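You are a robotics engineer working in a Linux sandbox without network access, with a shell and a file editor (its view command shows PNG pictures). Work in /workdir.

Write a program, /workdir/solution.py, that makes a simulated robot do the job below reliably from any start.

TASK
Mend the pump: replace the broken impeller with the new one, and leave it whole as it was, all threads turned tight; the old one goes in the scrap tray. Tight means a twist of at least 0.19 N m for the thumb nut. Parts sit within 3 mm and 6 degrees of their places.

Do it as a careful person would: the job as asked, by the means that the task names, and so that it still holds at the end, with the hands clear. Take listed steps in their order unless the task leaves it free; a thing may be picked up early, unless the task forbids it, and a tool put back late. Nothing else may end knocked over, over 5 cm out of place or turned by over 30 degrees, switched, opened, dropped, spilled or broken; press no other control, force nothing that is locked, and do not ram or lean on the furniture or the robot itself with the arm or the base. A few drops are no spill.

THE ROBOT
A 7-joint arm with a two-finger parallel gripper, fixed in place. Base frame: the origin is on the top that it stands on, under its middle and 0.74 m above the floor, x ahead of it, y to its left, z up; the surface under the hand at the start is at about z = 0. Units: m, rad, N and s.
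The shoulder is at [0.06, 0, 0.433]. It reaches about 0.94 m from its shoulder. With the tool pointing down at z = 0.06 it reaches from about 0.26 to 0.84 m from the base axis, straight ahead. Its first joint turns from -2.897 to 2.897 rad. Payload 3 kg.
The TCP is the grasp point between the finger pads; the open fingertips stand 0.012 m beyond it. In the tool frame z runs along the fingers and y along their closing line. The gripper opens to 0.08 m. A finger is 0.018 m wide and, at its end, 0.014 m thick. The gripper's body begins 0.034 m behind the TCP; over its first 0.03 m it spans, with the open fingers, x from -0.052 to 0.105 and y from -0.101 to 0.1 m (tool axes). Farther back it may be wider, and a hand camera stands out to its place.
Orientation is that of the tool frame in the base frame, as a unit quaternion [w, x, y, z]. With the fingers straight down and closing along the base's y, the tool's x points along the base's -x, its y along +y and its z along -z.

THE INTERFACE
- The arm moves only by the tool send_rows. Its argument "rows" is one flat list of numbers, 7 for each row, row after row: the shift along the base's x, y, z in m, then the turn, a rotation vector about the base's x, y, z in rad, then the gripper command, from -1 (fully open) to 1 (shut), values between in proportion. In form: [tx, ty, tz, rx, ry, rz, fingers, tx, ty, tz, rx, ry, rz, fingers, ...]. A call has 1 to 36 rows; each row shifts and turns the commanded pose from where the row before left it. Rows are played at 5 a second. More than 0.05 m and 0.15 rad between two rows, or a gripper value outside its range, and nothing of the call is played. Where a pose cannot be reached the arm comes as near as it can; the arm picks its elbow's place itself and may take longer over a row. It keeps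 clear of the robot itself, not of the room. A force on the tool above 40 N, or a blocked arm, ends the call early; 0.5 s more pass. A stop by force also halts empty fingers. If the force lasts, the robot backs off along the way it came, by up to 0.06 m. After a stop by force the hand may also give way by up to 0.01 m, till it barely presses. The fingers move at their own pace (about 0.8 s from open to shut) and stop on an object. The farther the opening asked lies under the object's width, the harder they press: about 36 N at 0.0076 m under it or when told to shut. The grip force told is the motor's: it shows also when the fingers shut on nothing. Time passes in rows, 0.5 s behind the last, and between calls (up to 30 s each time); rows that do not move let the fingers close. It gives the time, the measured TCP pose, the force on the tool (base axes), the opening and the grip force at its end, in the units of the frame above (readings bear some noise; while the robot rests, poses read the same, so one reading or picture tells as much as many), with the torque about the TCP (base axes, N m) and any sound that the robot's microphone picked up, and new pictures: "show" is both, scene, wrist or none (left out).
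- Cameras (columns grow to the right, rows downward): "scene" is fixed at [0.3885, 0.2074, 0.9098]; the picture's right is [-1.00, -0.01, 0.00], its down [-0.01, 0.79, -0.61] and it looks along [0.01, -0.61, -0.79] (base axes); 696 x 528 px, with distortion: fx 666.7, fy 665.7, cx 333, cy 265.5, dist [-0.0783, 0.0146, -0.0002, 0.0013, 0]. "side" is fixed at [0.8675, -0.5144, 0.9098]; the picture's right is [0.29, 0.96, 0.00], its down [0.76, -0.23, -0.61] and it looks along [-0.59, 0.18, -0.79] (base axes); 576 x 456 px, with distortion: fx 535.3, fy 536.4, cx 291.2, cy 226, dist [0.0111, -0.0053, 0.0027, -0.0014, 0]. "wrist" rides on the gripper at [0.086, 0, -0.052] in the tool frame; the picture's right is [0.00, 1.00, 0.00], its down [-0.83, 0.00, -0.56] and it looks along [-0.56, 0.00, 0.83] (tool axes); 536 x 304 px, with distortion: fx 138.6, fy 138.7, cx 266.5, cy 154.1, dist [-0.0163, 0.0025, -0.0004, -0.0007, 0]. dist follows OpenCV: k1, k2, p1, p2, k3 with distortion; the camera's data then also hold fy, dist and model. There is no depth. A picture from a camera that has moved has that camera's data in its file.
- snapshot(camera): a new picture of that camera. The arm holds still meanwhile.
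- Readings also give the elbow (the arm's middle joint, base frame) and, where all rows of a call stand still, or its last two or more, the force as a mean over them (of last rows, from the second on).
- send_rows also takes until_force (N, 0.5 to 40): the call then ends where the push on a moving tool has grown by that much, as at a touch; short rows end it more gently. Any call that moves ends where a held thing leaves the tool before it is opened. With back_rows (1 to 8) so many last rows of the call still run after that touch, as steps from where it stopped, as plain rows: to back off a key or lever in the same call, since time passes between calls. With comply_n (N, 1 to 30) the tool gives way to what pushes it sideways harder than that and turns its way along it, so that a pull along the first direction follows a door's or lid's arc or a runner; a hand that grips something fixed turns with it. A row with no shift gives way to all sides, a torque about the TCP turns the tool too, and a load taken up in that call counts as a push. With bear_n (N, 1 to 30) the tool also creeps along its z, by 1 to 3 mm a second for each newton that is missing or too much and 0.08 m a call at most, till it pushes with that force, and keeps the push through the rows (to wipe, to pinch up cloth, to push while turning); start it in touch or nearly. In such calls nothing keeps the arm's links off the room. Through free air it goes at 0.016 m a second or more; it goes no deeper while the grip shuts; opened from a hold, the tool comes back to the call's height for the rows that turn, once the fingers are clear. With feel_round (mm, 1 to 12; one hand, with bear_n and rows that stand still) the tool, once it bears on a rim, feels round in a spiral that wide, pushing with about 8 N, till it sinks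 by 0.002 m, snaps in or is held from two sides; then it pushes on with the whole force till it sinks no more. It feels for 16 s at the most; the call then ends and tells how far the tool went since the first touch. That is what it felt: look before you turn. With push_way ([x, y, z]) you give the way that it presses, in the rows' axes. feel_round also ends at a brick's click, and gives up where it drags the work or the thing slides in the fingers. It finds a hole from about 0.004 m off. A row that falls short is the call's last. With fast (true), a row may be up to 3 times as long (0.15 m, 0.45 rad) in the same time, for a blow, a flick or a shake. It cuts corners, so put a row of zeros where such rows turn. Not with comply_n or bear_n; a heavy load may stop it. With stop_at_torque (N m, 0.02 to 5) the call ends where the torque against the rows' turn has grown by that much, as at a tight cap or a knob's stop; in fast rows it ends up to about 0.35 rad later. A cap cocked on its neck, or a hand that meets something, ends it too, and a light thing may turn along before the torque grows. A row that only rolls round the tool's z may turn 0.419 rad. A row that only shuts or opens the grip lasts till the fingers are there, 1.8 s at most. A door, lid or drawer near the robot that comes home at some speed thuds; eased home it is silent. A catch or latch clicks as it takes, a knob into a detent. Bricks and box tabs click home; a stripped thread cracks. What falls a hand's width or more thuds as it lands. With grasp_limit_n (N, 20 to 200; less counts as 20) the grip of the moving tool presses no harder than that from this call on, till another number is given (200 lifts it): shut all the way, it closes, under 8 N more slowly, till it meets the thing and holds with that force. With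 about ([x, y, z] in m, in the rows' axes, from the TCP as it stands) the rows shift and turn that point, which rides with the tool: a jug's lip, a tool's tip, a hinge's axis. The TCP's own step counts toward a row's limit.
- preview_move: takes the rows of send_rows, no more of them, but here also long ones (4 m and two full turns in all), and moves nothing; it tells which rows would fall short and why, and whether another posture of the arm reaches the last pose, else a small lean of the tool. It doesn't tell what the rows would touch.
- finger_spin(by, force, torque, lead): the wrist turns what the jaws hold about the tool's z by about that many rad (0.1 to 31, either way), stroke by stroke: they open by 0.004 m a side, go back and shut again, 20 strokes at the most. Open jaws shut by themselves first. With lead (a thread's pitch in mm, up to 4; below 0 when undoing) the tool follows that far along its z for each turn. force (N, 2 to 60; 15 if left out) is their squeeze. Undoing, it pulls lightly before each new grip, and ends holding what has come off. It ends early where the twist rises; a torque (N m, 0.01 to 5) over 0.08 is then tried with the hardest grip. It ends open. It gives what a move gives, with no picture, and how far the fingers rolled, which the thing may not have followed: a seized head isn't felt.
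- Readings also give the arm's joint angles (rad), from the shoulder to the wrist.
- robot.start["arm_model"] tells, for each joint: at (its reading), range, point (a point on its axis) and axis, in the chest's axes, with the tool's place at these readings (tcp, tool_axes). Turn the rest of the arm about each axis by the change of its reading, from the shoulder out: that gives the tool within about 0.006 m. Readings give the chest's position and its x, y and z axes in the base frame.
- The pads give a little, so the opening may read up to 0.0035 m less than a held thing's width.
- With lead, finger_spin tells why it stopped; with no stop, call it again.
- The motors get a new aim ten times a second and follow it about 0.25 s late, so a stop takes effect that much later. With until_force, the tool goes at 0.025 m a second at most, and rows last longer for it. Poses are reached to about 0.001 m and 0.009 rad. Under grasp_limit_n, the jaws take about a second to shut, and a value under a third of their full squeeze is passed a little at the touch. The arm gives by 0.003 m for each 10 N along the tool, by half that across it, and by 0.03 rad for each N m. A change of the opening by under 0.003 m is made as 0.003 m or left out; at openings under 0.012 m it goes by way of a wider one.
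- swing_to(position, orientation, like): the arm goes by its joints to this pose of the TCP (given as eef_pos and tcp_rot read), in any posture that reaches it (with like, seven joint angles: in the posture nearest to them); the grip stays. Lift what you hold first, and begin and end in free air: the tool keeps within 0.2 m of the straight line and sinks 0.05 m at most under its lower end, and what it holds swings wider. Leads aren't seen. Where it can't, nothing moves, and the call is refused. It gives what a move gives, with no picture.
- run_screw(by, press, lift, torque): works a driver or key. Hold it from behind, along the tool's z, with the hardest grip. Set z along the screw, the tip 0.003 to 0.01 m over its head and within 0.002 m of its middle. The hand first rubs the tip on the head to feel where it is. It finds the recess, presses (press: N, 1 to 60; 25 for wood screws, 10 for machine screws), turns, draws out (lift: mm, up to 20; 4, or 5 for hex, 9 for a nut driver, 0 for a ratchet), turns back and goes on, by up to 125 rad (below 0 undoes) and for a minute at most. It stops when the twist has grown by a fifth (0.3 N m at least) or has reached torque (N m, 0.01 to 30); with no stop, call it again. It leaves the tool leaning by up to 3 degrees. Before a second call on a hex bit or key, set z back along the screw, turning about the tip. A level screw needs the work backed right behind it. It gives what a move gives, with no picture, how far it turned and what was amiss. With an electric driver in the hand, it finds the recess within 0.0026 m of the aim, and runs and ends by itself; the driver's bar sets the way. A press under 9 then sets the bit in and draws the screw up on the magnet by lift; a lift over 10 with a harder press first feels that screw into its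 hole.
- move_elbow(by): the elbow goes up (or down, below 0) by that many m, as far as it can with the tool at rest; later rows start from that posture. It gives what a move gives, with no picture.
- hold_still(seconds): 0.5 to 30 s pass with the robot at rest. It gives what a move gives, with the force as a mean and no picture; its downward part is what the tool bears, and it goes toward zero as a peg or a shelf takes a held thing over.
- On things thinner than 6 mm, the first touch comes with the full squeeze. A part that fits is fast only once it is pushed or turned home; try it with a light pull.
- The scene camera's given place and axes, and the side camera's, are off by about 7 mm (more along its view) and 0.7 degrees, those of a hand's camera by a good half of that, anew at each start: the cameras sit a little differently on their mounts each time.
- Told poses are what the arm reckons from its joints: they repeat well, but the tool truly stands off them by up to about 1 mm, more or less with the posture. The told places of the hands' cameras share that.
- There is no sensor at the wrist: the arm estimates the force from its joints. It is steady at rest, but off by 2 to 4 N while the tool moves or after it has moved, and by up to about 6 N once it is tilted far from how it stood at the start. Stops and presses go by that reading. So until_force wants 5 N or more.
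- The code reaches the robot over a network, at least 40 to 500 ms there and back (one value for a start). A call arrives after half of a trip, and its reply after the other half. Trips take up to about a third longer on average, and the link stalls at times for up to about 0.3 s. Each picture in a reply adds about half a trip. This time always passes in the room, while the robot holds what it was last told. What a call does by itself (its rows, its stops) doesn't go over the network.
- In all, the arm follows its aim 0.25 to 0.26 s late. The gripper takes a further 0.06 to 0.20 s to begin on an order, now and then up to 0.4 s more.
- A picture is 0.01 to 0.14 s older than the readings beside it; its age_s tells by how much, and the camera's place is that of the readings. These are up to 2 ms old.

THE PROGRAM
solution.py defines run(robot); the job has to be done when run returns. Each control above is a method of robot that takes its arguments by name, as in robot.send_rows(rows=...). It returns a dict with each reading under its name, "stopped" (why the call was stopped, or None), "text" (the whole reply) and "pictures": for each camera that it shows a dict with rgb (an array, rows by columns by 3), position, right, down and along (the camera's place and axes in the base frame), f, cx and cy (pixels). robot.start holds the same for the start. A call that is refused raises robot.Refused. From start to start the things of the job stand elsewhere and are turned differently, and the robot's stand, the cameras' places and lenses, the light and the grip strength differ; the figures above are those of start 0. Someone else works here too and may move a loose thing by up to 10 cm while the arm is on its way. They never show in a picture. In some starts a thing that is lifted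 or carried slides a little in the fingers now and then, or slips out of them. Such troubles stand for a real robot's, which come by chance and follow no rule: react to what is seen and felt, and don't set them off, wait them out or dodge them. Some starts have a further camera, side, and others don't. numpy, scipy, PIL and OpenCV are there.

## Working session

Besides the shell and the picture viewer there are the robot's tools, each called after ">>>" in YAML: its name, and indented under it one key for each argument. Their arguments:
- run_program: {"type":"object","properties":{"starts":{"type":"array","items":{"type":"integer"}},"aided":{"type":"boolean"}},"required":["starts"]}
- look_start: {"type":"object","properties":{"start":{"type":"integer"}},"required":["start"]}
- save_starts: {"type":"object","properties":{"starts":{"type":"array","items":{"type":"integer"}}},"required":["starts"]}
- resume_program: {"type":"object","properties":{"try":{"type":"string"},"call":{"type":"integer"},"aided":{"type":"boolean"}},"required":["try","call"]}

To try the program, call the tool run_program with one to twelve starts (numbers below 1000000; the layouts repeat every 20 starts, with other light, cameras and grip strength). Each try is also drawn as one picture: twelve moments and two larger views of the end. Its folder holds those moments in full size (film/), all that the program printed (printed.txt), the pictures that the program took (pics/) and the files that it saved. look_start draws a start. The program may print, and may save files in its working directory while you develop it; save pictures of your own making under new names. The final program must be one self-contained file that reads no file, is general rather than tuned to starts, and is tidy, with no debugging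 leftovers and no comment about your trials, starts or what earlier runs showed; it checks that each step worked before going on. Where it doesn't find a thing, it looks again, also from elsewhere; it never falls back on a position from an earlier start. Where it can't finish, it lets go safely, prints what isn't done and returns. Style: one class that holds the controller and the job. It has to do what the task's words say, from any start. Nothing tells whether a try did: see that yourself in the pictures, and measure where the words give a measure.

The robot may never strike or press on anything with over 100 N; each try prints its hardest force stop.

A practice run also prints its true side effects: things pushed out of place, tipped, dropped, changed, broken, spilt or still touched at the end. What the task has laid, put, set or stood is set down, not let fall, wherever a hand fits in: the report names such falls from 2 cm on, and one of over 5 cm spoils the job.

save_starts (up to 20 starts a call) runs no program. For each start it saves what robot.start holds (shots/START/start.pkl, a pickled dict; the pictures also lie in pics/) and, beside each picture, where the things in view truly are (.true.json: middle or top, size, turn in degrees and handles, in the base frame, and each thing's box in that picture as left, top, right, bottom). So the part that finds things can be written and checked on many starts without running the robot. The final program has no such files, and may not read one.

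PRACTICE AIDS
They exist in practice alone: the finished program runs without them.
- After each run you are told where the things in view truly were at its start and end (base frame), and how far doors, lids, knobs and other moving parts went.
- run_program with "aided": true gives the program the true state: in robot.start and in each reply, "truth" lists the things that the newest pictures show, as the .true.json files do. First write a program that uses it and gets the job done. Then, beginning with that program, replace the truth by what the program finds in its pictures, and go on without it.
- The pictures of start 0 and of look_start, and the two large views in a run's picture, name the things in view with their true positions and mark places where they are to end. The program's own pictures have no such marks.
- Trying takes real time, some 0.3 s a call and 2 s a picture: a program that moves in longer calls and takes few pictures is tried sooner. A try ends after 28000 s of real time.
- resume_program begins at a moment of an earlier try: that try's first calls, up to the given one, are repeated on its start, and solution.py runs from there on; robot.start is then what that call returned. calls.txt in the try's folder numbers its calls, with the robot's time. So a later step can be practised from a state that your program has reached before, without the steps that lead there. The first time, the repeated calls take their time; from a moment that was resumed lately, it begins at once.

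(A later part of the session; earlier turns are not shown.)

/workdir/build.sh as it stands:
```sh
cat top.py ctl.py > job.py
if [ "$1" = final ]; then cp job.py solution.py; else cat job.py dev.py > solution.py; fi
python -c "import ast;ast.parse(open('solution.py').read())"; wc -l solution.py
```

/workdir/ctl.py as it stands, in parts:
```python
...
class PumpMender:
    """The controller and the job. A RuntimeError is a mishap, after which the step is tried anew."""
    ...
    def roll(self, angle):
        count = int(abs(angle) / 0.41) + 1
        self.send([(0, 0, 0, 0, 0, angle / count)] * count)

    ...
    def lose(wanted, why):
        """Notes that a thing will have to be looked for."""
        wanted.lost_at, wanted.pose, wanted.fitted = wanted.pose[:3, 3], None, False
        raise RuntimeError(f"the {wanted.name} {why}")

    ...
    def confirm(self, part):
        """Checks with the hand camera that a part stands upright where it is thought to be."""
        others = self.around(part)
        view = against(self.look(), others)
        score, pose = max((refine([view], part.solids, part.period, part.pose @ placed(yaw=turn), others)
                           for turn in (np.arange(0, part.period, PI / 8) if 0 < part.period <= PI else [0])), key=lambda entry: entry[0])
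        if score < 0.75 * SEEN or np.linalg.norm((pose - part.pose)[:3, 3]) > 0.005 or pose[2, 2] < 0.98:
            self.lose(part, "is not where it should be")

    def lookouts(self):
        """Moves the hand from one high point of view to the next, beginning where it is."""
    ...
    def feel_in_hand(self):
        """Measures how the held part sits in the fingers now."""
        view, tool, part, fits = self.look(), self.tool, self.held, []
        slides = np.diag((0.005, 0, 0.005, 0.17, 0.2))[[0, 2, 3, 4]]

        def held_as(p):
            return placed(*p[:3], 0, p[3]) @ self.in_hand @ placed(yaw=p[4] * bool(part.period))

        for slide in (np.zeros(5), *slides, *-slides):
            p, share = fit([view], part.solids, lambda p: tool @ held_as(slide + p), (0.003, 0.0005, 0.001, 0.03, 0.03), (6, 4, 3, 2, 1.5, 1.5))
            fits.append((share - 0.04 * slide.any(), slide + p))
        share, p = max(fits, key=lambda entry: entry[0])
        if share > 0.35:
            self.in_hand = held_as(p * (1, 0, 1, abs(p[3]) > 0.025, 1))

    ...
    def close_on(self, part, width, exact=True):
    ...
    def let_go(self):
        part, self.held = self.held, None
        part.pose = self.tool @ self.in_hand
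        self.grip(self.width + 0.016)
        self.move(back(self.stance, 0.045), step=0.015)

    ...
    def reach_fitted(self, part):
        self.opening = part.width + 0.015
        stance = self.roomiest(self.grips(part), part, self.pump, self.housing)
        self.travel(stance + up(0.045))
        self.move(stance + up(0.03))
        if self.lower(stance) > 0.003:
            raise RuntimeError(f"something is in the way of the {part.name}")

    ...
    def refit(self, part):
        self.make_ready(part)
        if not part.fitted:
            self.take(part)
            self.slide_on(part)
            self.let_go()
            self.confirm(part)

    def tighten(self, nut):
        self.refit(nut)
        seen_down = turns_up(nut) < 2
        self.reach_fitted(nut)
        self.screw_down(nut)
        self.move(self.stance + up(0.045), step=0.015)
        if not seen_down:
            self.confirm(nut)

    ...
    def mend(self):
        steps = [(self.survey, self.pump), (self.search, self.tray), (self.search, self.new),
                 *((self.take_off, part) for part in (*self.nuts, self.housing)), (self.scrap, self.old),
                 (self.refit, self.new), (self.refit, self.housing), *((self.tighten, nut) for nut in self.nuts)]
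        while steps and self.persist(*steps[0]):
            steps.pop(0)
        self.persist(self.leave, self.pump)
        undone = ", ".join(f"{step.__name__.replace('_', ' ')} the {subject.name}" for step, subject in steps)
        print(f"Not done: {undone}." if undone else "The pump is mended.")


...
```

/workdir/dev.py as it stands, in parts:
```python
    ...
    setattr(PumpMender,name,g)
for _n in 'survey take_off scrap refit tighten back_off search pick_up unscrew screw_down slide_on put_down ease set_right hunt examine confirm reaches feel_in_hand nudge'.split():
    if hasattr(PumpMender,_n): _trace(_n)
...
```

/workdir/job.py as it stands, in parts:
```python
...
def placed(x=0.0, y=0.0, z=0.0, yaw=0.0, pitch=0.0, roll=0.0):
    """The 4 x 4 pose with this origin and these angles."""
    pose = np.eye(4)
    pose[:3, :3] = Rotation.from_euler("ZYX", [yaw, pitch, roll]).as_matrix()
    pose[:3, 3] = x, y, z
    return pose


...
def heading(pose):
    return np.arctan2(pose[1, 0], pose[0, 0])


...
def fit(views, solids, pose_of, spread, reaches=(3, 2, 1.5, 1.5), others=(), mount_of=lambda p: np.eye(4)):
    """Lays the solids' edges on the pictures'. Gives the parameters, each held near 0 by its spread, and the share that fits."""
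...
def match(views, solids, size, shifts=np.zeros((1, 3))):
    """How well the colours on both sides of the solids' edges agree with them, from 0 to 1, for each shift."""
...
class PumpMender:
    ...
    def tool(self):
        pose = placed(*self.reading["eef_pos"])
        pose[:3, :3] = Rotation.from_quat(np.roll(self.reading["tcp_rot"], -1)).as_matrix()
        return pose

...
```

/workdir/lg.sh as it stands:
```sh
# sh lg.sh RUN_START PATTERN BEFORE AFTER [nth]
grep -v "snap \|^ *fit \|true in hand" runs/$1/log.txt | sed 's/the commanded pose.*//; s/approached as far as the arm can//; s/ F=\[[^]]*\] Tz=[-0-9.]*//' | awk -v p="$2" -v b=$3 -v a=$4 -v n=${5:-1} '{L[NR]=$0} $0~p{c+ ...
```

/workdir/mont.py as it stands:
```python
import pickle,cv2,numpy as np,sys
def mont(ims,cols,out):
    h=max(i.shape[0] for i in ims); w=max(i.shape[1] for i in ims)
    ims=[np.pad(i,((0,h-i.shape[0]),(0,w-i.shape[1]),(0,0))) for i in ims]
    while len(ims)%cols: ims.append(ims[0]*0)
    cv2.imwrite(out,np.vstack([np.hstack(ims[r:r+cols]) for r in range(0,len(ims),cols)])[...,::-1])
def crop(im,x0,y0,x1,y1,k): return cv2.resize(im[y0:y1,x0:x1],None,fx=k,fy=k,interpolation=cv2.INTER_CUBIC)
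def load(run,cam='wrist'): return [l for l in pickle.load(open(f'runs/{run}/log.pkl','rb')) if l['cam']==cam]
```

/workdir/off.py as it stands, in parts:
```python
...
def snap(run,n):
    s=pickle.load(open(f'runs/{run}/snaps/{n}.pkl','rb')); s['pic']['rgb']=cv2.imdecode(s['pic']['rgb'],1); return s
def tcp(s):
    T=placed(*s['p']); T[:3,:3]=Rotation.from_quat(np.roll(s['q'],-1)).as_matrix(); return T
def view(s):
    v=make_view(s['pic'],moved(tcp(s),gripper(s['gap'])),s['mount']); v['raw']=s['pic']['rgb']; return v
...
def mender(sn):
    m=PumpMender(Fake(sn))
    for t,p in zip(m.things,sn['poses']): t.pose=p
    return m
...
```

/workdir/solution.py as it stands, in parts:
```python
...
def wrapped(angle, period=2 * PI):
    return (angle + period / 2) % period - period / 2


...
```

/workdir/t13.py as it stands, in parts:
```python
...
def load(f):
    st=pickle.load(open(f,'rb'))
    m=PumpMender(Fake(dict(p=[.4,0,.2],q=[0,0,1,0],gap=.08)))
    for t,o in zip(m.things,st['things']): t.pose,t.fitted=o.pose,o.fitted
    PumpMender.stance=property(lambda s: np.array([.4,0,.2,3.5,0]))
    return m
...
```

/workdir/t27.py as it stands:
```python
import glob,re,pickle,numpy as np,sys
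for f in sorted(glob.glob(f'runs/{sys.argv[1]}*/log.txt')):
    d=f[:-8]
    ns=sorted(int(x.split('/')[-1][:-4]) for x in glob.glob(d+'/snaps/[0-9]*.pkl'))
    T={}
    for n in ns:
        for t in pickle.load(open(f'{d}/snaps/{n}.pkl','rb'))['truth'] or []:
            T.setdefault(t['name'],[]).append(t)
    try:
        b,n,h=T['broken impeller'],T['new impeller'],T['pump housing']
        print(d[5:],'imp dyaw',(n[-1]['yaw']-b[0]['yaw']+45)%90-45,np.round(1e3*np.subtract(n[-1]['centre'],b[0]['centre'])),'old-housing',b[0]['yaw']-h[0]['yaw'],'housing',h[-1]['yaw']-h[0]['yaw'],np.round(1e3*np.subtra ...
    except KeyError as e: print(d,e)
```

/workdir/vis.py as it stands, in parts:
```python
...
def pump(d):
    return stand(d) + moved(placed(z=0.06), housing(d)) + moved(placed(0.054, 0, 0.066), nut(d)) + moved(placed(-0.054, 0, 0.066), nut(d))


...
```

```bash
cd /workdir && cat > t28.py <<'E'
import glob,re,pickle,numpy as np,sys
w=lambda a:(a+45)%90-45
def tr(d,n):
    for t in pickle.load(open(f'{d}/snaps/{n}.pkl','rb'))['truth'] or []:
        if t['name']=='new impeller': return t['yaw']
    return np.nan
for f in sorted(glob.glob(f'runs/{sys.argv[1]}*/log.txt')):
    d=f[:-8]; ls=open(f).read().split('\n')
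    i=max(k for k,l in enumerate(ls) if l.startswith('> pick_up new')); out=[]; R=[]
    for l in ls[i:]:
        if R and 'refine' not in l:
            sc,y=max(R); out.append(f'conf {w(y-tr(d,n)):.1f} ({w(tr(d,n)):.0f}) all {[int(round(w(y-tr(d,n)))) for _,y in R]}'); R=[]
        if l.startswith('> refit housing'): break
        if 'snap' in l: n=int(re.match(r'#(\d+)',l)[1])
        m=re.match(r"\s+settle 5 \['([\d.]+)\(.*,([-\d.]+)\)",l)
        if m: out.append(f'settle {w(float(m[2])-tr(d,n)):.1f}')
        m=re.match(r"\s+refine ([\d.]+) .*,([-\d.]+)\) tilt",l)
        if m: R.append((float(m[1]),float(m[2])))
    print(d[9:],' | '.join(out))
E
python t28.py '02[57]'
```

```text
start60 settle -0.5 | settle -0.4 | conf -0.2 (42) all [0, 25, 43, -10]
start61 settle 0.5 | settle 0.0 | conf 0.8 (-42) all [1, 9, -43, -22]
start62 settle 0.3 | settle 0.0 | conf 0.3 (-45) all [0, 18, -44, -11]
start63 settle -0.4 | settle -0.3 | conf 0.6 (40) all [1, 24, -41, -11]
start64 settle 0.2 | settle -0.1 | conf 0.3 (-41) all [0, 12, 41, -28]
start65 settle 0.4 | settle 0.3 | conf 0.5 (-45) all [0, 11, -43, -19]
start66 settle 0.7 | settle 0.8 | conf -0.3 (0) all [0, 23, -43, -25]
start67 settle 0.6 | settle 0.2 | conf -0.2 (0) all [0, 13, -45, -17]
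start68 settle 0.0 | settle -0.4 | conf -0.3 (-45) all [0, 15, 42, -18]
start69 settle -0.6 | settle -0.3 | conf -0.4 (40) all [0, 28, 43, -9]
start70 settle -0.4 | settle -1.0 | conf 0.4 (41) all [0, 16, -40, -3]
start71 settle -1.1 | settle -0.7 | conf -0.2 (-42) all [0, 10, 42, -25]
start80 settle 0.2 | conf 0.8 (37) all [1, 15, -40, -27] | conf 0.4 (-44) all [0, 13, 44, -19]
start81 settle 0.3 | conf -0.1 (-34) all [0, 15, -41, -26] | conf 1.0 (-45) all [1, 13, 44, -16]
start82 settle 0.1 | conf 0.0 (-42) all [0, 16, 37, -10] | conf -0.1 (41) all [0, 25, -40, -9]
start83 settle -0.6 | conf -0.5 (25) all [0, 12, 40, -16] | conf -1.3 (44) all [-1, 21, 42, -11]
start84 settle -0.2 | conf -0.6 (-3) all [-1, 26, 41, -15] | conf -0.7 (44) all [-1, 16, 40, -11]
start85 settle -1.0 | conf -0.5 (-29) all [0, 8, -43, -19] | conf 0.1 (-42) all [0, 14, 44, -24]
start86 settle 0.3 | conf 0.7 (30) all [1, 22, 45, -18] | conf 0.2 (-1) all [0, 23, -45, -22]
start92 settle 0.5 | conf 0.2 (30) all [0, 16, -39, -18] | conf -0.3 (-38) all [-1, 0, 41, -38]
start95 settle -0.7 | conf -0.2 (8) all [0, 11, -39, -31] | conf -0.3 (2) all [0, 10, 43, -16]
start97 settle 0.3 | conf 0.6 (8) all [1, 13, -38, -26] | conf -0.2 (2) all [0, 8, 42, -17]
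start98 settle 0.8 | conf 0.2 (32) all [0, 14, 40, -9] | conf 1.0 (42) all [1, 13, 44, -10]
start99 settle 0.5 | conf 0.8 (-40) all [1, 19, -38, -17] | conf 0.1 (-44) all [0, 24, 42, -26]
```

```bash
cd /workdir && cat > t29.py <<'E'
from off import *
import glob,re
cv2.setNumThreads(1)
w=lambda a,p:(a+p/2)%p-p/2
for name,tn,per in (('new impeller','new impeller',90),('housing','pump housing',360)):
  for f in sorted(glob.glob(f'runs/02[57]*/log.txt')):
    d=f[5:-8]; ls=open(f).read().split('\n')
    ks=[k for k,l in enumerate(ls) if l.startswith('> slide_on '+name)]
    if not ks: continue
    ns=[int(re.match(r'#(\d+)',l)[1]) for l in ls[ks[-1]:ks[-1]+12] if 'snap' in l]
    if not ns: continue
    s=snap(d,ns[0]); m=mender(s); v=view(s); tool=tcp(s); part=[t for t in m.things if t.name==name][0]; ih=s['in_hand']
    ty=[t['yaw'] for t in s['truth'] if t['name']==tn]
    if not ty: continue
    out=[w(np.degrees(heading(tool@ih))-ty[0],per)]
    for sp,rs in ((0.03,(6,4,3,2,1.5,1.5)),(0.1,(6,4,3,2,1.5,1.5)),(0.2,(6,4,3,2,1.5,1.5))):
        slides=np.diag((0.005,0,0.005,0.17,0.2))[[0,2,3,4]]; fits=[]
        held_as=lambda p: placed(*p[:3],0,p[3])@ih@placed(yaw=p[4])
        for slide in (np.zeros(5),*slides,*-slides):
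            p,share=fit([v],part.solids,lambda p:tool@held_as(slide+p),(0.003,0.0005,0.001,0.03,sp),rs); fits.append((share-.04*slide.any(),slide+p))
        share,p=max(fits,key=lambda e:e[0]); out+=[w(np.degrees(heading(tool@held_as(p)))-ty[0],per),share]
    print(name[:7],d[4:],np.round(out,2))
E
python t29.py
```

```text
new imp start60 [ 0.39  0.17  0.58 -0.01  0.58 -0.01  0.58]
new imp start61 [-4.97 -3.4   0.51 -0.38  0.58 -0.12  0.58]
new imp start62 [ 0.45  0.19  0.53  0.03  0.53 -0.05  0.54]
new imp start63 [-0.24 -0.77  0.6  -1.04  0.59 -1.09  0.59]
new imp start64 [-0.63 -0.57  0.5  -0.61  0.5  -0.53  0.5 ]
new imp start65 [0.03 0.44 0.59 0.66 0.6  0.69 0.6 ]
new imp start66 [-0.06 -0.25  0.61 -0.34  0.61 -0.35  0.61]
new imp start67 [0.17 0.34 0.54 0.45 0.54 0.42 0.54]
new imp start68 [-0.48 -0.27  0.59 -0.21  0.59 -0.13  0.59]
new imp start69 [ 0.3  -0.06  0.59 -0.22  0.58 -0.27  0.58]
new imp start70 [-0.15 -0.08  0.59 -0.01  0.59 -0.05  0.59]
new imp start71 [-0.95 -0.3   0.52 -0.07  0.51 -0.01  0.51]
new imp start80 [-0.02  0.2   0.53  0.31  0.54  0.33  0.54]
new imp start81 [-0.13  0.23  0.46  0.49  0.46  0.55  0.46]
new imp start82 [-0.09 -0.53  0.55 -0.75  0.53 -0.85  0.54]
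new imp start83 [-0.36 -0.91  0.5  -1.41  0.5  -1.41  0.5 ]
new imp start84 [ 0.06 -0.77  0.47 -1.6   0.48 -1.7   0.48]
new imp start85 [-3.6  -2.42  0.43 -1.37  0.43 -1.3   0.43]
new imp start86 [-0.31  0.2   0.57  0.45  0.57  0.46  0.57]
new imp start92 [-7.28 -6.92  0.46 -1.33  0.53 -1.06  0.54]
new imp start95 [-1.43 -0.97  0.6  -0.58  0.6  -0.47  0.6 ]
new imp start97 [-1.14 -0.32  0.61  0.18  0.61  0.22  0.62]
new imp start98 [0.94 0.82 0.42 0.76 0.42 0.74 0.42]
new imp start99 [ 0.49 -0.03  0.57 -0.22  0.56 -0.25  0.56]
housing start60 [-0.47 -0.09  0.58 -0.09  0.58 -0.09  0.58]
housing start61 [-0.13 -0.32  0.52 -0.32  0.52 -0.33  0.53]
housing start62 [-0.01  0.09  0.59  0.09  0.59  0.1   0.58]
housing start63 [-0.63 -0.58  0.53 -0.58  0.53 -0.59  0.53]
housing start64 [ 0.08 -0.12  0.4  -0.13  0.4  -0.13  0.4 ]
housing start65 [-0.32 -0.52  0.53 -0.52  0.53 -0.52  0.53]
housing start66 [-0.55  0.42  0.58  0.45  0.58  0.44  0.58]
housing start67 [-0.25  0.05  0.45  0.06  0.45  0.06  0.45]
housing start68 [-0.48 -0.34  0.53 -0.33  0.53 -0.35  0.53]
housing start69 [-0.75 -0.3   0.56 -0.28  0.56 -0.29  0.56]
housing start70 [-0.3  -0.36  0.57 -0.37  0.57 -0.37  0.57]
housing start71 [-0.44 -0.48  0.47 -0.47  0.47 -0.48  0.47]
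housing start80 [-0.09  0.09  0.48  0.09  0.48  0.09  0.48]
housing start81 [0.71 0.54 0.38 0.54 0.38 0.55 0.38]
housing start82 [-0.08  0.03  0.49  0.04  0.49  0.04  0.49]
housing start83 [-0.35 -0.51  0.47 -0.53  0.46 -0.52  0.46]
housing start84 [-0.64 -0.77  0.37 -0.79  0.38 -0.79  0.38]
housing start85 [0.22 0.15 0.42 0.14 0.41 0.14 0.42]
housing start86 [-0.19 -0.28  0.49 -0.29  0.49 -0.28  0.49]
housing start92 [-0.01  0.12  0.53  0.12  0.53  0.12  0.53]
housing start95 [-0.25 -0.28  0.58 -0.27  0.58 -0.27  0.58]
housing start97 [0.64 0.39 0.56 0.39 0.56 0.38 0.56]
housing start99 [5.23 0.36 0.51 0.25 0.52 0.23 0.52]
```

```bash
cd /workdir && for s in 63 69 64; do sh lg.sh 025_start$s "^> slide_on new" 0 14 | cut -c1-170; grep -m1 "^ *fit .* .* .* .* .* .* .* " runs/025_start$s/log.txt; tail -1 runs/025_start$s/log.txt | cut -c1-70; done
```

```text
> slide_on new impeller
#177 send17  t=323.4 p=[0.3614, 0.4878, 0.1215] y=330 pi=1 q=[ 0.1  2.1 -0.1  0.4 -1.5] gap=0.0134 
> feel_in_hand 
      in_hand [ 0.8  0.  29.6] [ 0.01 -0.   -1.  ]
#179 send1  t=324.9 p=[0.3596, 0.4877, 0.1214] y=330 pi=0 q=[ 0.1  2.1 -0.1  0.4 -1.5] gap=0.0134 
#180 send11 {'until_force': 6} t=327.7 p=[0.36, 0.488, 0.0971] y=330 pi=0 q=[ 0.1  2.1 -0.2  0.4 -1.5] gap=0.0131 stopped in row 10: the force on the tool changed by as m
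#181 send3 {'until_force': 6} t=329.1 p=[0.3596, 0.488, 0.0931] y=330 pi=0 q=[ 0.1  2.1 -0.2  0.4 -1.5] gap=0.0131 stopped in row 3: the force on the tool changed by as m
#182 send2 {'until_force': 6} t=330.5 p=[0.3596, 0.4881, 0.093] y=330 pi=1 q=[ 0.1  2.1 -0.2  0.4 -1.5] gap=0.0131 stopped in row 2: the force on the tool changed by as m
#183 send1  t=331.8 p=[0.3596, 0.488, 0.0929] y=330 pi=1 q=[ 0.1  2.1 -0.2  0.4 -1.5] gap=0.0291 
#184 send3  t=333.1 p=[0.3593, 0.4876, 0.1381] y=330 pi=1 q=[ 0.1  2.1 -0.1  0.5 -1.5] gap=0.0291 
> confirm new impeller
      refine 0.45 [-0.3 -0.4  0.2] (0.3603,0.4871,0.0636,-49.4) tilt 1
      refine 0.33 [-0.5 -0.4  0.1] (0.3600,0.4872,0.0634,-26.3) tilt 1
      refine 0.33 [-0.2 -0.6  0.7] (0.3604,0.4870,0.0641,-0.8) tilt 1
      refine 0.37 [-0.2 -0.5  0.6] (0.3604,0.4870,0.0640,29.4) tilt 1
      fit [ 1.8 -0.2 -4.  -0.4 -0.4 -4.9  2.3  0.9 -1.2] 0.68
END [('pump', '(0.3608,0.4873,0.0000,-135.5)'), ('scrap tray', '(0.107
> slide_on new impeller
#176 send12  t=292.7 p=[0.3831, -0.4677, 0.12] y=194 pi=-1 q=[ 0.4  2.1 -0.6  0.5 -0.8] gap=0.0134 
> feel_in_hand 
      in_hand [-0.6  0.  28. ] [-0.01 -0.   -1.  ]
#178 send1  t=293.9 p=[0.383, -0.468, 0.1203] y=195 pi=-0 q=[ 0.4  2.1 -0.6  0.5 -0.9] gap=0.0134 
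#179 send11 {'until_force': 6} t=295.7 p=[0.3821, -0.4675, 0.1087] y=195 pi=-0 q=[ 0.4  2.1 -0.6  0.5 -0.8] gap=0.0134 stopped in row 6: the force on the tool changed by 
#180 send7 {'until_force': 6} t=297.9 p=[0.3824, -0.467, 0.0924] y=195 pi=-0 q=[ 0.4  2.1 -0.6  0.5 -0.8] gap=0.0132 stopped in row 7: the force on the tool changed by as
#181 send2 {'until_force': 6} t=298.9 p=[0.3824, -0.467, 0.0921] y=195 pi=-0 q=[ 0.4  2.1 -0.6  0.4 -0.8] gap=0.0132 stopped in row 2: the force on the tool changed by as
#182 send1  t=299.9 p=[0.3817, -0.4671, 0.0922] y=195 pi=-0 q=[ 0.4  2.1 -0.6  0.4 -0.8] gap=0.0291 
#183 send4  t=301.3 p=[0.3815, -0.4671, 0.1374] y=195 pi=-0 q=[ 0.4  2.1 -0.5  0.5 -0.9] gap=0.0291 
> confirm new impeller
      refine 0.51 [-0.4 -1.2  0.1] (0.3828,-0.4680,0.0641,39.6) tilt 1
      refine 0.35 [-0.5 -1.3  0.5] (0.3826,-0.4681,0.0646,68.3) tilt 1
      refine 0.37 [-0.4 -1.2  0.2] (0.3827,-0.4680,0.0643,82.9) tilt 1
      refine 0.41 [-0.3 -1.2 -0.1] (0.3829,-0.4680,0.0640,120.6) tilt 1
      fit [ 2.9 -2.5 -5.   2.  -0.4 -4.2  0.2 -1.1  3.1] 0.67
END [('pump', '(0.3830,-0.4675,0.0000,134.7)'), ('scrap tray', '(0.175
> slide_on new impeller
#193 send19  t=353.2 p=[0.5723, 0.2762, 0.1202] y=210 pi=-0 q=[-0.2  2.1  0.3  0.5 -0.2] gap=0.0135 
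> feel_in_hand 
      in_hand [ 1.1  0.  28.3] [-0. -0. -1.]
#195 send1  t=354.6 p=[0.572, 0.2773, 0.12] y=210 pi=-0 q=[-0.2  2.1  0.3  0.4 -0.2] gap=0.0135 
#196 send11 {'until_force': 6} t=357.6 p=[0.5722, 0.2771, 0.0917] y=210 pi=0 q=[-0.2  2.   0.3  0.4 -0.2] gap=0.0133 stopped in row 11: the force on the tool changed by a
#197 send2 {'until_force': 6} t=358.7 p=[0.5722, 0.2771, 0.0917] y=210 pi=0 q=[-0.2  2.   0.3  0.4 -0.2] gap=0.0133 stopped in row 2: the force on the tool changed by as 
#198 send1  t=359.8 p=[0.5722, 0.2771, 0.0916] y=210 pi=0 q=[-0.2  2.   0.3  0.4 -0.2] gap=0.0293 
#199 send3  t=361.0 p=[0.5719, 0.278, 0.1367] y=211 pi=0 q=[-0.2  2.1  0.2  0.5 -0.2] gap=0.0293 
> confirm new impeller
      refine 0.43 [-0.4  0.1  1.5] (0.5708,0.2768,0.0650,49.3) tilt 1
      refine 0.35 [-0.6  0.1  1.9] (0.5705,0.2767,0.0653,61.0) tilt 1
      refine 0.32 [-0.5  0.   1.8] (0.5707,0.2767,0.0653,90.1) tilt 2
      refine 0.31 [-0.4  0.2  1.5] (0.5708,0.2769,0.0650,111.1) tilt 2
> refit housing
      fit [-5.5  4.5  2.4 -2.2  2.5  5.8  0.  -1.1 -3.8] 0.57
END [('pump', '(0.5711,0.2767,0.0000,-134.7)'), ('scrap tray', '(0.353
```

```bash
cd /workdir && python - <<'E'
s=open('ctl.py').read()
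def rep(a,b):
    global s
    assert s.count(a)==1,(a,s.count(a)); s=s.replace(a,b)
rep("(0.003, 0.0005, 0.001, 0.03, 0.03)","(0.003, 0.0005, 0.001, 0.03, 0.15)")
rep('''        """Checks with the hand camera that a part stands upright where it is thought to be."""''',
    '''        """Checks with the hand camera that a part stands upright where it is thought to be, and notes how it is turned."""''')
rep('''            self.lose(part, "is not where it should be")
''','''            self.lose(part, "is not where it should be")
        part.pose = placed(*part.pose[:3, 3], heading(pose))
''')
rep('''    def tighten(self, nut):''','''    def install(self, part):
        """Fits an impeller, and turns it on its shaft until its vanes stand as those of the old one did."""
        self.refit(part)
        for _ in range(2):
            off = wrapped(heading(part.pose) - heading(self.pump.pose), part.period)
            if abs(off) > 0.06:
                self.reach_fitted(part)
                self.close_on(part, part.width)
                self.roll(-off)
                self.let_go()
                self.confirm(part)

    def tighten(self, nut):''')
rep("(self.refit, self.new), (self.refit, self.housing)","(self.install, self.new), (self.refit, self.housing)")
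open('ctl.py','w').write(s)
d=open('dev.py').read()
d=d.replace("'survey take_off scrap refit","'survey take_off scrap install refit"); open('dev.py','w').write(d)
E
cat > s7.py <<'E'
_init=PumpMender.__init__
def _noside(self,robot):
    _init(self,robot); self.mounts.pop('side',None)
PumpMender.__init__=_noside
E
sh build.sh; cat s7.py >> solution.py; cp ctl.py ctl_v7.py
```

```text
1315 solution.py
```

>>> run_program:
  starts: [82,86,98,100,101,103,107,109,112,115,116,119]
  aided: true

```text
start 82: the program ran to its end; ended at 569 s after 347 calls; force stops 0; side effects: none; picture: runs/028_start82/film.png
truly, at the start (base frame, m): new impeller middle [0.217, -0.316, 0.013], turned 126.0 degrees; pump housing middle [0.321, -0.457, 0.09], turned 135.0 degrees; thumb nut middle [0.349, -0.505, 0.091], turned 135.0 degrees; thumb nut middle [0.273, -0.429, 0.091], turned 135.0 degrees; scrap top [0.005, -0.274, 0.004], turned 124.0 degrees
truly, at the end (base frame, m): new impeller middle [0.311, -0.466, 0.077], turned 136.0 degrees; pump housing middle [0.32, -0.456, 0.09], turned 135.0 degrees; thumb nut middle [0.349, -0.505, 0.091], turned 76.0 degrees; thumb nut middle [0.273, -0.429, 0.091], turned 126.0 degrees; broken impeller middle [0.005, -0.282, 0.017], turned 97.0 degrees; scrap top [0.005, -0.274, 0.004], turned 124.0 degrees; leaflet middle [0.097, -0.669, 0.133], turned 150.0 degrees
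The pump is mended.

start 86: the program ran to its end; ended at 603 s after 346 calls; force stops 0; side effects: none; picture: runs/028_start86/film.png
truly, at the start (base frame, m): new impeller middle [0.484, -0.297, 0.013], turned -60.0 degrees; pump housing middle [0.5, -0.096, 0.09], turned -180.0 degrees; thumb nut middle [0.554, -0.11, 0.091], turned -180.0 degrees; thumb nut middle [0.446, -0.11, 0.091], turned -180.0 degrees; scrap top [0.186, -0.181, 0.004], turned 146.0 degrees; scrap tray middle [0.186, -0.181, 0.013], turned 146.0 degrees; leaflet middle [0.507, -0.486, 0.133], turned 175.0 degrees
truly, at the end (base frame, m): new impeller middle [0.5, -0.111, 0.077], turned -91.0 degrees; pump housing middle [0.499, -0.096, 0.09], turned -180.0 degrees; thumb nut middle [0.554, -0.11, 0.091], turned 141.0 degrees; thumb nut middle [0.446, -0.11, 0.091], turned 119.0 degrees; broken impeller middle [0.192, -0.187, 0.017], turned 148.0 degrees; scrap top [0.186, -0.181, 0.004], turned 146.0 degrees; leaflet middle [0.507, -0.486, 0.133], turned 175.0 degrees
The pump is mended.

start 98: the program ran to its end; ended at 574 s after 365 calls; force stops 0; side effects: none; picture: runs/028_start98/film.png
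truly, at the start (base frame, m): new impeller middle [0.308, -0.338, 0.013], turned 32.0 degrees; pump housing middle [0.392, -0.457, 0.09], turned 135.0 degrees; thumb nut middle [0.42, -0.505, 0.091], turned 135.0 degrees; thumb nut middle [0.344, -0.429, 0.091], turned 135.0 degrees; scrap top [0.262, -0.158, 0.004], turned 149.0 degrees; scrap tray middle [0.262, -0.158, 0.013], turned 149.0 degrees
truly, at the end (base frame, m): new impeller middle [0.382, -0.467, 0.077], turned 44.0 degrees; pump housing middle [0.391, -0.456, 0.09], turned 135.0 degrees; thumb nut middle [0.42, -0.505, 0.091], turned 141.0 degrees; thumb nut middle [0.344, -0.429, 0.091], turned 49.0 degrees; broken impeller middle [0.266, -0.163, 0.017], turned 167.0 degrees; scrap top [0.262, -0.158, 0.004], turned 149.0 degrees; leaflet middle [0.097, -0.676, 0.133], turned 123.0 degrees
The pump is mended.

start 100: the program ran to its end; ended at 850 s after 445 calls; force stops 0; side effects: none; picture: runs/028_start100/film.png
truly, at the start (base frame, m): new impeller middle [0.48, -0.314, 0.013], turned 127.0 degrees; pump housing middle [0.427, -0.421, 0.09], turned 135.0 degrees; thumb nut middle [0.455, -0.47, 0.091], turned 135.0 degrees; thumb nut middle [0.379, -0.393, 0.091], turned 135.0 degrees; scrap top [0.114, -0.214, 0.004], turned 124.0 degrees; leaflet middle [0.274, -0.672, 0.133], turned 130.0 degrees; scrap tray middle [0.114, -0.214, 0.013], turned 124.0 degrees
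truly, at the end (base frame, m): new impeller middle [0.417, -0.431, 0.077], turned 47.0 degrees; pump housing middle [0.427, -0.421, 0.09], turned 135.0 degrees; thumb nut middle [0.455, -0.47, 0.091], turned 161.0 degrees; thumb nut middle [0.379, -0.393, 0.091], turned 153.0 degrees; broken impeller middle [0.114, -0.219, 0.017], turned -147.0 degrees; scrap top [0.114, -0.214, 0.004], turned 124.0 degrees; leaflet middle [0.274, -0.672, 0.133], turned 130.0 degrees
Mishap: the thumb nut slipped out of the fingers.
Mishap: the new impeller is not where it was.
The pump is mended.

start 101: the program ran to its end; ended at 600 s after 379 calls; force stops 0; side effects: none; picture: runs/028_start101/film.png
truly, at the start (base frame, m): new impeller middle [0.387, 0.311, 0.013], turned 56.0 degrees; pump housing middle [0.563, 0.286, 0.09], turned -135.0 degrees; thumb nut middle [0.611, 0.314, 0.091], turned -135.0 degrees; thumb nut middle [0.535, 0.238, 0.091], turned -135.0 degrees; scrap top [0.425, 0.121, 0.004], turned -122.0 degrees; scrap tray middle [0.425, 0.121, 0.013], turned -122.0 degrees
truly, at the end (base frame, m): new impeller middle [0.573, 0.276, 0.077], turned 44.0 degrees; pump housing middle [0.564, 0.286, 0.09], turned -135.0 degrees; thumb nut middle [0.611, 0.314, 0.091], turned 165.0 degrees; thumb nut middle [0.535, 0.238, 0.091], turned 148.0 degrees; broken impeller middle [0.433, 0.122, 0.017], turned -135.0 degrees; scrap top [0.425, 0.121, 0.004], turned -122.0 degrees; leaflet middle [0.695, -0.002, 0.133], turned -139.0 degrees; scrap tray middle [0.425, 0.121, 0.013], turned -122.0 degrees
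The pump is mended.

start 103: the program ran to its end; ended at 577 s after 351 calls; force stops 0; side effects: none; picture: runs/028_start103/film.png
truly, at the start (base frame, m): new impeller middle [0.189, 0.413, 0.013], turned 115.0 degrees; pump housing middle [0.351, 0.498, 0.09], turned -135.0 degrees; thumb nut middle [0.399, 0.526, 0.091], turned -135.0 degrees; thumb nut middle [0.322, 0.45, 0.091], turned -135.0 degrees; scrap top [0.107, 0.321, 0.004], turned -147.0 degrees; leaflet middle [0.649, 0.264, 0.133], turned -141.0 degrees
truly, at the end (base frame, m): new impeller middle [0.361, 0.488, 0.077], turned 132.0 degrees; pump housing middle [0.351, 0.497, 0.09], turned -135.0 degrees; thumb nut middle [0.399, 0.526, 0.091], turned 153.0 degrees; thumb nut middle [0.322, 0.45, 0.091], turned 125.0 degrees; broken impeller middle [0.109, 0.33, 0.017], turned -15.0 degrees; scrap top [0.107, 0.321, 0.004], turned -147.0 degrees; leaflet middle [0.649, 0.264, 0.133], turned -141.0 degrees
The pump is mended.

start 107: the program ran to its end; ended at 582 s after 362 calls; force stops 0; side effects: none; picture: runs/028_start107/film.png
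truly, at the start (base frame, m): new impeller middle [0.553, -0.228, 0.013], turned -51.0 degrees; pump housing middle [0.5, -0.096, 0.09], turned 180.0 degrees; thumb nut middle [0.554, -0.11, 0.091], turned 180.0 degrees; thumb nut middle [0.446, -0.11, 0.091], turned 180.0 degrees; scrap top [0.252, -0.105, 0.004], turned 44.0 degrees; leaflet middle [0.306, -0.483, 0.133], turned 179.0 degrees; scrap tray middle [0.252, -0.105, 0.013], turned 44.0 degrees
truly, at the end (base frame, m): new impeller middle [0.5, -0.11, 0.077], turned -89.0 degrees; pump housing middle [0.499, -0.124, 0.09], turned 0.0 degrees; thumb nut middle [0.554, -0.11, 0.091], turned 154.0 degrees; thumb nut middle [0.446, -0.11, 0.091], turned 110.0 degrees; broken impeller middle [0.258, -0.109, 0.017], turned -155.0 degrees; scrap top [0.252, -0.105, 0.004], turned 44.0 degrees; scrap tray middle [0.252, -0.105, 0.013], turned 44.0 degrees
The pump is mended.

start 109: the program ran to its end; ended at 710 s after 382 calls; force stops 0; side effects: none; picture: runs/028_start109/film.png
truly, at the start (base frame, m): new impeller middle [0.302, -0.535, 0.013], turned 169.0 degrees; pump housing middle [0.392, -0.457, 0.09], turned 135.0 degrees; thumb nut middle [0.42, -0.505, 0.091], turned 135.0 degrees; thumb nut middle [0.344, -0.429, 0.091], turned 135.0 degrees; scrap top [0.175, -0.397, 0.004], turned 136.0 degrees; leaflet middle [0.077, -0.595, 0.133], turned 126.0 degrees; scrap tray middle [0.175, -0.397, 0.013], turned 136.0 degrees
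truly, at the end (base frame, m): new impeller middle [0.382, -0.466, 0.077], turned 136.0 degrees; pump housing middle [0.391, -0.456, 0.09], turned 135.0 degrees; thumb nut middle [0.42, -0.505, 0.091], turned 59.0 degrees; thumb nut middle [0.344, -0.429, 0.091], turned 46.0 degrees; broken impeller middle [0.175, -0.405, 0.017], turned 121.0 degrees; scrap top [0.175, -0.397, 0.004], turned 136.0 degrees; scrap tray middle [0.175, -0.397, 0.013], turned 136.0 degrees; leaflet middle [0.077, -0.595, 0.133], turned 126.0 degrees
Mishap: the housing slipped out of the fingers.
The pump is mended.

start 112: the program ran to its end; ended at 681 s after 350 calls; force stops 0; side effects: none; picture: runs/028_start112/film.png
truly, at the start (base frame, m): new impeller middle [0.437, -0.363, 0.013], turned 32.0 degrees; pump housing middle [0.392, -0.457, 0.09], turned 135.0 degrees; thumb nut middle [0.42, -0.505, 0.091], turned 135.0 degrees; thumb nut middle [0.344, -0.429, 0.091], turned 135.0 degrees; scrap top [0.238, -0.23, 0.004], turned 107.0 degrees
truly, at the end (base frame, m): new impeller middle [0.381, -0.467, 0.077], turned 48.0 degrees; pump housing middle [0.391, -0.456, 0.09], turned 135.0 degrees; thumb nut middle [0.42, -0.505, 0.091], turned 139.0 degrees; thumb nut middle [0.344, -0.429, 0.091], turned 44.0 degrees; broken impeller middle [0.243, -0.238, 0.017], turned 122.0 degrees; scrap top [0.238, -0.23, 0.004], turned 107.0 degrees; leaflet middle [0.109, -0.577, 0.133], turned 126.0 degrees; scrap tray middle [0.238, -0.23, 0.013], turned 107.0 degrees
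The pump is mended.

start 115: the program ran to its end; ended at 750 s after 378 calls; force stops 0; side effects: none; picture: runs/028_start115/film.png
truly, at the start (base frame, m): new impeller middle [0.465, 0.27, 0.013], turned -172.0 degrees; pump housing middle [0.6, 0.204, 0.09], turned 180.0 degrees; thumb nut middle [0.654, 0.19, 0.091], turned 180.0 degrees; thumb nut middle [0.546, 0.19, 0.091], turned 180.0 degrees; scrap top [0.248, 0.219, 0.004], turned -169.0 degrees; scrap tray middle [0.248, 0.219, 0.013], turned -169.0 degrees; leaflet middle [0.497, -0.065, 0.133], turned 172.0 degrees
truly, at the end (base frame, m): new impeller middle [0.6, 0.189, 0.077], turned 90.0 degrees; pump housing middle [0.599, 0.203, 0.09], turned 180.0 degrees; thumb nut middle [0.654, 0.19, 0.091], turned 83.0 degrees; thumb nut middle [0.546, 0.19, 0.091], turned 55.0 degrees; broken impeller middle [0.253, 0.225, 0.017], turned 169.0 degrees; scrap top [0.248, 0.219, 0.004], turned -169.0 degrees; leaflet middle [0.497, -0.065, 0.133], turned 172.0 degrees
Mishap: the new impeller is not where it was.
The pump is mended.

start 116: the program ran to its end; ended at 630 s after 357 calls; force stops 0; side effects: none; picture: runs/028_start116/film.png
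truly, at the start (base frame, m): new impeller middle [0.124, -0.259, 0.013], turned -104.0 degrees; pump housing middle [0.18, -0.457, 0.09], turned 135.0 degrees; thumb nut middle [0.208, -0.505, 0.091], turned 135.0 degrees; thumb nut middle [0.132, -0.429, 0.091], turned 135.0 degrees; scrap top [0.02, -0.34, 0.004], turned -6.0 degrees
truly, at the end (base frame, m): new impeller middle [0.17, -0.467, 0.077], turned -136.0 degrees; pump housing middle [0.18, -0.457, 0.09], turned 135.0 degrees; thumb nut middle [0.208, -0.505, 0.091], turned 133.0 degrees; thumb nut middle [0.132, -0.429, 0.091], turned 54.0 degrees; broken impeller middle [0.021, -0.346, 0.017], turned 114.0 degrees; scrap top [0.02, -0.34, 0.004], turned -6.0 degrees; leaflet middle [-0.018, -0.727, 0.133], turned 127.0 degrees; scrap tray middle [0.02, -0.34, 0.013], turned -6.0 degrees
The pump is mended.

start 119: the program ran to its end; ended at 607 s after 344 calls; force stops 0; side effects: none; picture: runs/028_start119/film.png
truly, at the start (base frame, m): new impeller middle [0.295, -0.368, 0.013], turned 50.0 degrees; pump housing middle [0.321, -0.528, 0.09], turned 135.0 degrees; thumb nut middle [0.349, -0.576, 0.091], turned 135.0 degrees; thumb nut middle [0.273, -0.499, 0.091], turned 135.0 degrees; scrap top [0.153, -0.223, 0.004], turned 133.0 degrees
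truly, at the end (base frame, m): new impeller middle [0.311, -0.538, 0.077], turned 47.0 degrees; pump housing middle [0.321, -0.527, 0.09], turned 135.0 degrees; thumb nut middle [0.349, -0.576, 0.091], turned 83.0 degrees; thumb nut middle [0.273, -0.499, 0.091], turned 61.0 degrees; broken impeller middle [0.155, -0.229, 0.017], turned 119.0 degrees; scrap top [0.153, -0.223, 0.004], turned 133.0 degrees; leaflet middle [0.052, -0.678, 0.133], turned 116.0 degrees
The pump is mended.
```

```bash
cd /workdir && grep -n "settle\|^> \|^ *fit .* .* .* .* .* .* .* .* \|refine" runs/028_start107/log.txt | grep -v "ease\|feel_in" | cut -c1-190 | head -90; tail -1 runs/028_start107/log.txt
```

```text
1:> survey pump
3:> search pump
5:      settle 16 ['0.42(0.4806,-0.1134,0.0000,179.5)', '0.05(0.0598,-0.4660,0.0000,-152.7)', '0.03(0.4756,-0.4752,0.0000,136.7)']
7:      settle 16 ['0.36(0.4948,-0.1112,0.0000,179.9)', '0.04(0.6348,-0.5464,0.0000,-134.2)', '0.04(0.5275,0.3103,0.0000,-44.8)']
11:      settle 16 ['0.44(0.4971,-0.1090,0.0000,-180.0)']
24:      fit [-1.7  1.7 -1.2 -2.5  1.7 -0.4  0.6  2.5 -1.6] 0.55
25:      settle 16 ['0.42(0.4806,-0.1134,0.0000,179.5)']
26:      settle 1 ['0.25(0.3090,-0.4731,0.0000,179.4)', '0.07(0.4132,-0.4478,0.0000,59.4)', '0.06(0.3488,-0.3315,0.0000,-20.4)']
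27:> search scrap tray
29:      settle 1 ['0.44(0.2411,-0.1042,0.0000,43.8)', '0.43(0.2411,-0.1041,0.0000,43.7)', '0.15(0.1110,0.2854,0.0000,4.2)']
31:      settle 1 ['0.40(0.2508,-0.1063,0.0000,42.6)', '0.14(0.4655,0.2666,0.0000,0.2)', '0.06(-0.0763,0.5606,0.0000,99.6)']
32:> search new impeller
34:      settle 5 ['0.51(0.5503,-0.2304,0.0000,39.3)', '0.18(0.4958,-0.4163,0.0000,44.0)', '0.08(-0.2497,-0.6676,0.0000,64.6)']
36:      settle 5 ['0.49(0.5520,-0.2274,0.0000,41.2)', '0.14(-0.4262,0.6954,0.0000,94.6)', '0.13(-0.2259,0.4922,0.0000,129.0)']
37:> take_off thumb nut
42:> unscrew thumb nut
98:> put_down 
102:      fit [ 0.4  0.5  0.3 -0.8  0. ] 0.69
103:      fit [-4.   0.4 -0.1 -5.   0. ] 0.66
104:      fit [-3.7  0.5 -0.7 19.3  0. ] 0.54
105:      fit [ -1.8   0.1  -0.3 -13.4   0. ] 0.37
106:      fit [ 0.4  0.5  0.3 -0.8  0. ] 0.69
108:      fit [ 4.1  0.2  0.4 -4.2  0. ] 0.49
109:      fit [ 1.1  0.1 -0.1  5.   0. ] 0.37
110:      fit [ 0.4  0.5  0.3 -0.8  0. ] 0.69
124:      settle 2 ['0.49(0.4976,0.0477,0.0000,0.0)']
125:> take_off thumb nut
129:> unscrew thumb nut
185:> put_down 
189:      fit [ 0.1  0.1  0.5 -0.5  0. ] 0.66
190:      fit [-4.2  0.1  0.2 -7.6  0. ] 0.63
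191:      fit [-3.8  0.1 -0.7 21.1  0. ] 0.6
192:      fit [-0.   0.1 -0.1 -9.6  0. ] 0.4
193:      fit [ 0.1  0.1  0.5 -0.5  0. ] 0.66
195:      fit [  4.4   0.1   0.8 -13.7   0. ] 0.48
196:      fit [ 1.2  0.2 -0.1  7.3  0. ] 0.38
197:      fit [ 0.1  0.1  0.5 -0.5  0. ] 0.66
210:      settle 2 ['0.54(0.4171,-0.2526,0.0000,0.0)']
211:> take_off housing
217:> put_down 
221:      fit [ 0.   0.5  0.2 -3.3 -3.8] 0.38
222:      fit [ -1.    0.1  -0.3 -11.4 -68.9] 0.21
223:      fit [  0.6   0.2   0.7  13.4 -14.6] 0.2
224:      fit [ -0.7   0.4  -0.   19.  -81. ] 0.21
225:      fit [  0.1   0.4   0.3   7.  -31.2] 0.26
226:      fit [ 4.8  0.5  0.3 -1.1 -3.2] 0.38
227:      fit [  2.2   0.1   0.1   8.3 -67.6] 0.21
228:      fit [ 2.7  0.4  0.2 46.1 -2.8] 0.29
229:      fit [ 0.   0.4  0.3 10.6 43.3] 0.29
242:      settle 7 ['0.43(0.3686,0.1101,0.0000,161.5)']
243:> scrap broken impeller
252:      settle 1 ['0.46(0.2512,-0.1059,0.0000,44.2)']
256:      fit [ -0.4   0.3   0.8 -10.  -29.9] 0.51
257:      fit [ -4.9   0.2   0.5 -12.9 -36.6] 0.5
258:      fit [-3.1  0.2 -1.5  6.4 10. ] 0.43
259:      fit [ -2.6  -0.    0.5 -13.9   9.7] 0.39
260:      fit [ -0.6   0.2   0.8 -10.1   2.2] 0.53
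261:      fit [  4.    0.2   1.   -2.7 -24.9] 0.51
263:      fit [  2.6   0.2   0.3   9.4 -47.4] 0.45
264:      fit [  -0.4    0.3    0.7   -8.4 -183.7] 0.51
272:> confirm broken impeller
274:      refine 0.42 [ 0.8 -0.2 -1.4] (0.2567,-0.1093,0.0032,-169.6) tilt 0
275:      refine 0.48 [ 0.8 -0.6 -1.2] (0.2567,-0.1097,0.0034,-153.8) tilt 1
276:      refine 0.45 [ 0.7 -0.5 -1.1] (0.2566,-0.1097,0.0035,-121.4) tilt 0
277:      refine 0.42 [ 0.7 -0.6 -1.1] (0.2567,-0.1097,0.0035,-96.3) tilt 1
278:      refine 0.43 [ 0.7 -0.6 -1. ] (0.2567,-0.1098,0.0036,-69.0) tilt 0
279:      refine 0.43 [ 0.6 -0.4 -1. ] (0.2566,-0.1095,0.0036,-57.0) tilt 1
280:      refine 0.39 [ 0.6 -0.6 -0.9] (0.2565,-0.1097,0.0038,-34.5) tilt 0
281:      refine 0.42 [ 0.7 -0.5 -1.3] (0.2567,-0.1096,0.0034,-7.4) tilt 0
283:      settle 1 ['0.57(0.2514,-0.1065,0.0000,44.0)']
284:> install new impeller
285:> refit new impeller
286:> pick_up new impeller
289:      settle 5 ['0.39(0.5519,-0.2279,0.0000,39.9)']
293:> confirm new impeller
295:      refine 0.32 [-0.3  0.7 -0.9] (0.5516,-0.2272,-0.0009,39.5) tilt 1
296:      refine 0.27 [ 0.1  0.5 -1.6] (0.5520,-0.2273,-0.0016,50.6) tilt 2
297:      refine 0.21 [-0.2  0.5 -0.9] (0.5517,-0.2273,-0.0009,84.9) tilt 1
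298:      refine 0.24 [-0.1  0.5 -1.1] (0.5518,-0.2274,-0.0011,108.8) tilt 1
301:> slide_on new impeller
306:      fit [  1.2   0.5   0.5  -4.8 -17.4] 0.46
307:      fit [ -3.2   0.4   0.   -9.5 -20.9] 0.44
309:      fit [ -0.2   0.    0.4  -6.5 -39.2] 0.34
310:      fit [  1.    0.4   0.6  -4.4 -65.1] 0.42
311:      fit [ 3.5  0.6 -0.4 16.  -8.7] 0.37
312:      fit [  3.3   0.    0.6  -3.  -37.9] 0.37
313:      fit [  4.5   0.6   0.    7.3 -13.8] 0.46
314:      fit [ 1.4  0.5  0.4 -2.6 36.9] 0.39
321:> confirm new impeller
323:      refine 0.36 [-0.7  0.6  0.9] (0.4988,-0.1103,0.0643,0.1) tilt 2
END [('pump', '(0.4988,-0.1107,0.0000,180.0)'), ('scrap tray', '(0.2514,-0.1065,0.0000,44.0)'), ('leaflet', '(0.3090,-0.4731,0.0000,179.4)'), ('thumb nut', '(0.4448,-0.1106,0.0660,0.0)'), ('thumb nut', '(0.5528,-0.1107,0.0660,0.0)'), ('housing', '(0.4990,-0.1111,0.0598,179.9)'), ('broken impeller', '(0.2559,-0.1091,0.0046,-153.8)'), ('new impeller', '(0.4995,-0.1109,0.0634,0.1)')] cpu 45.009282927
```

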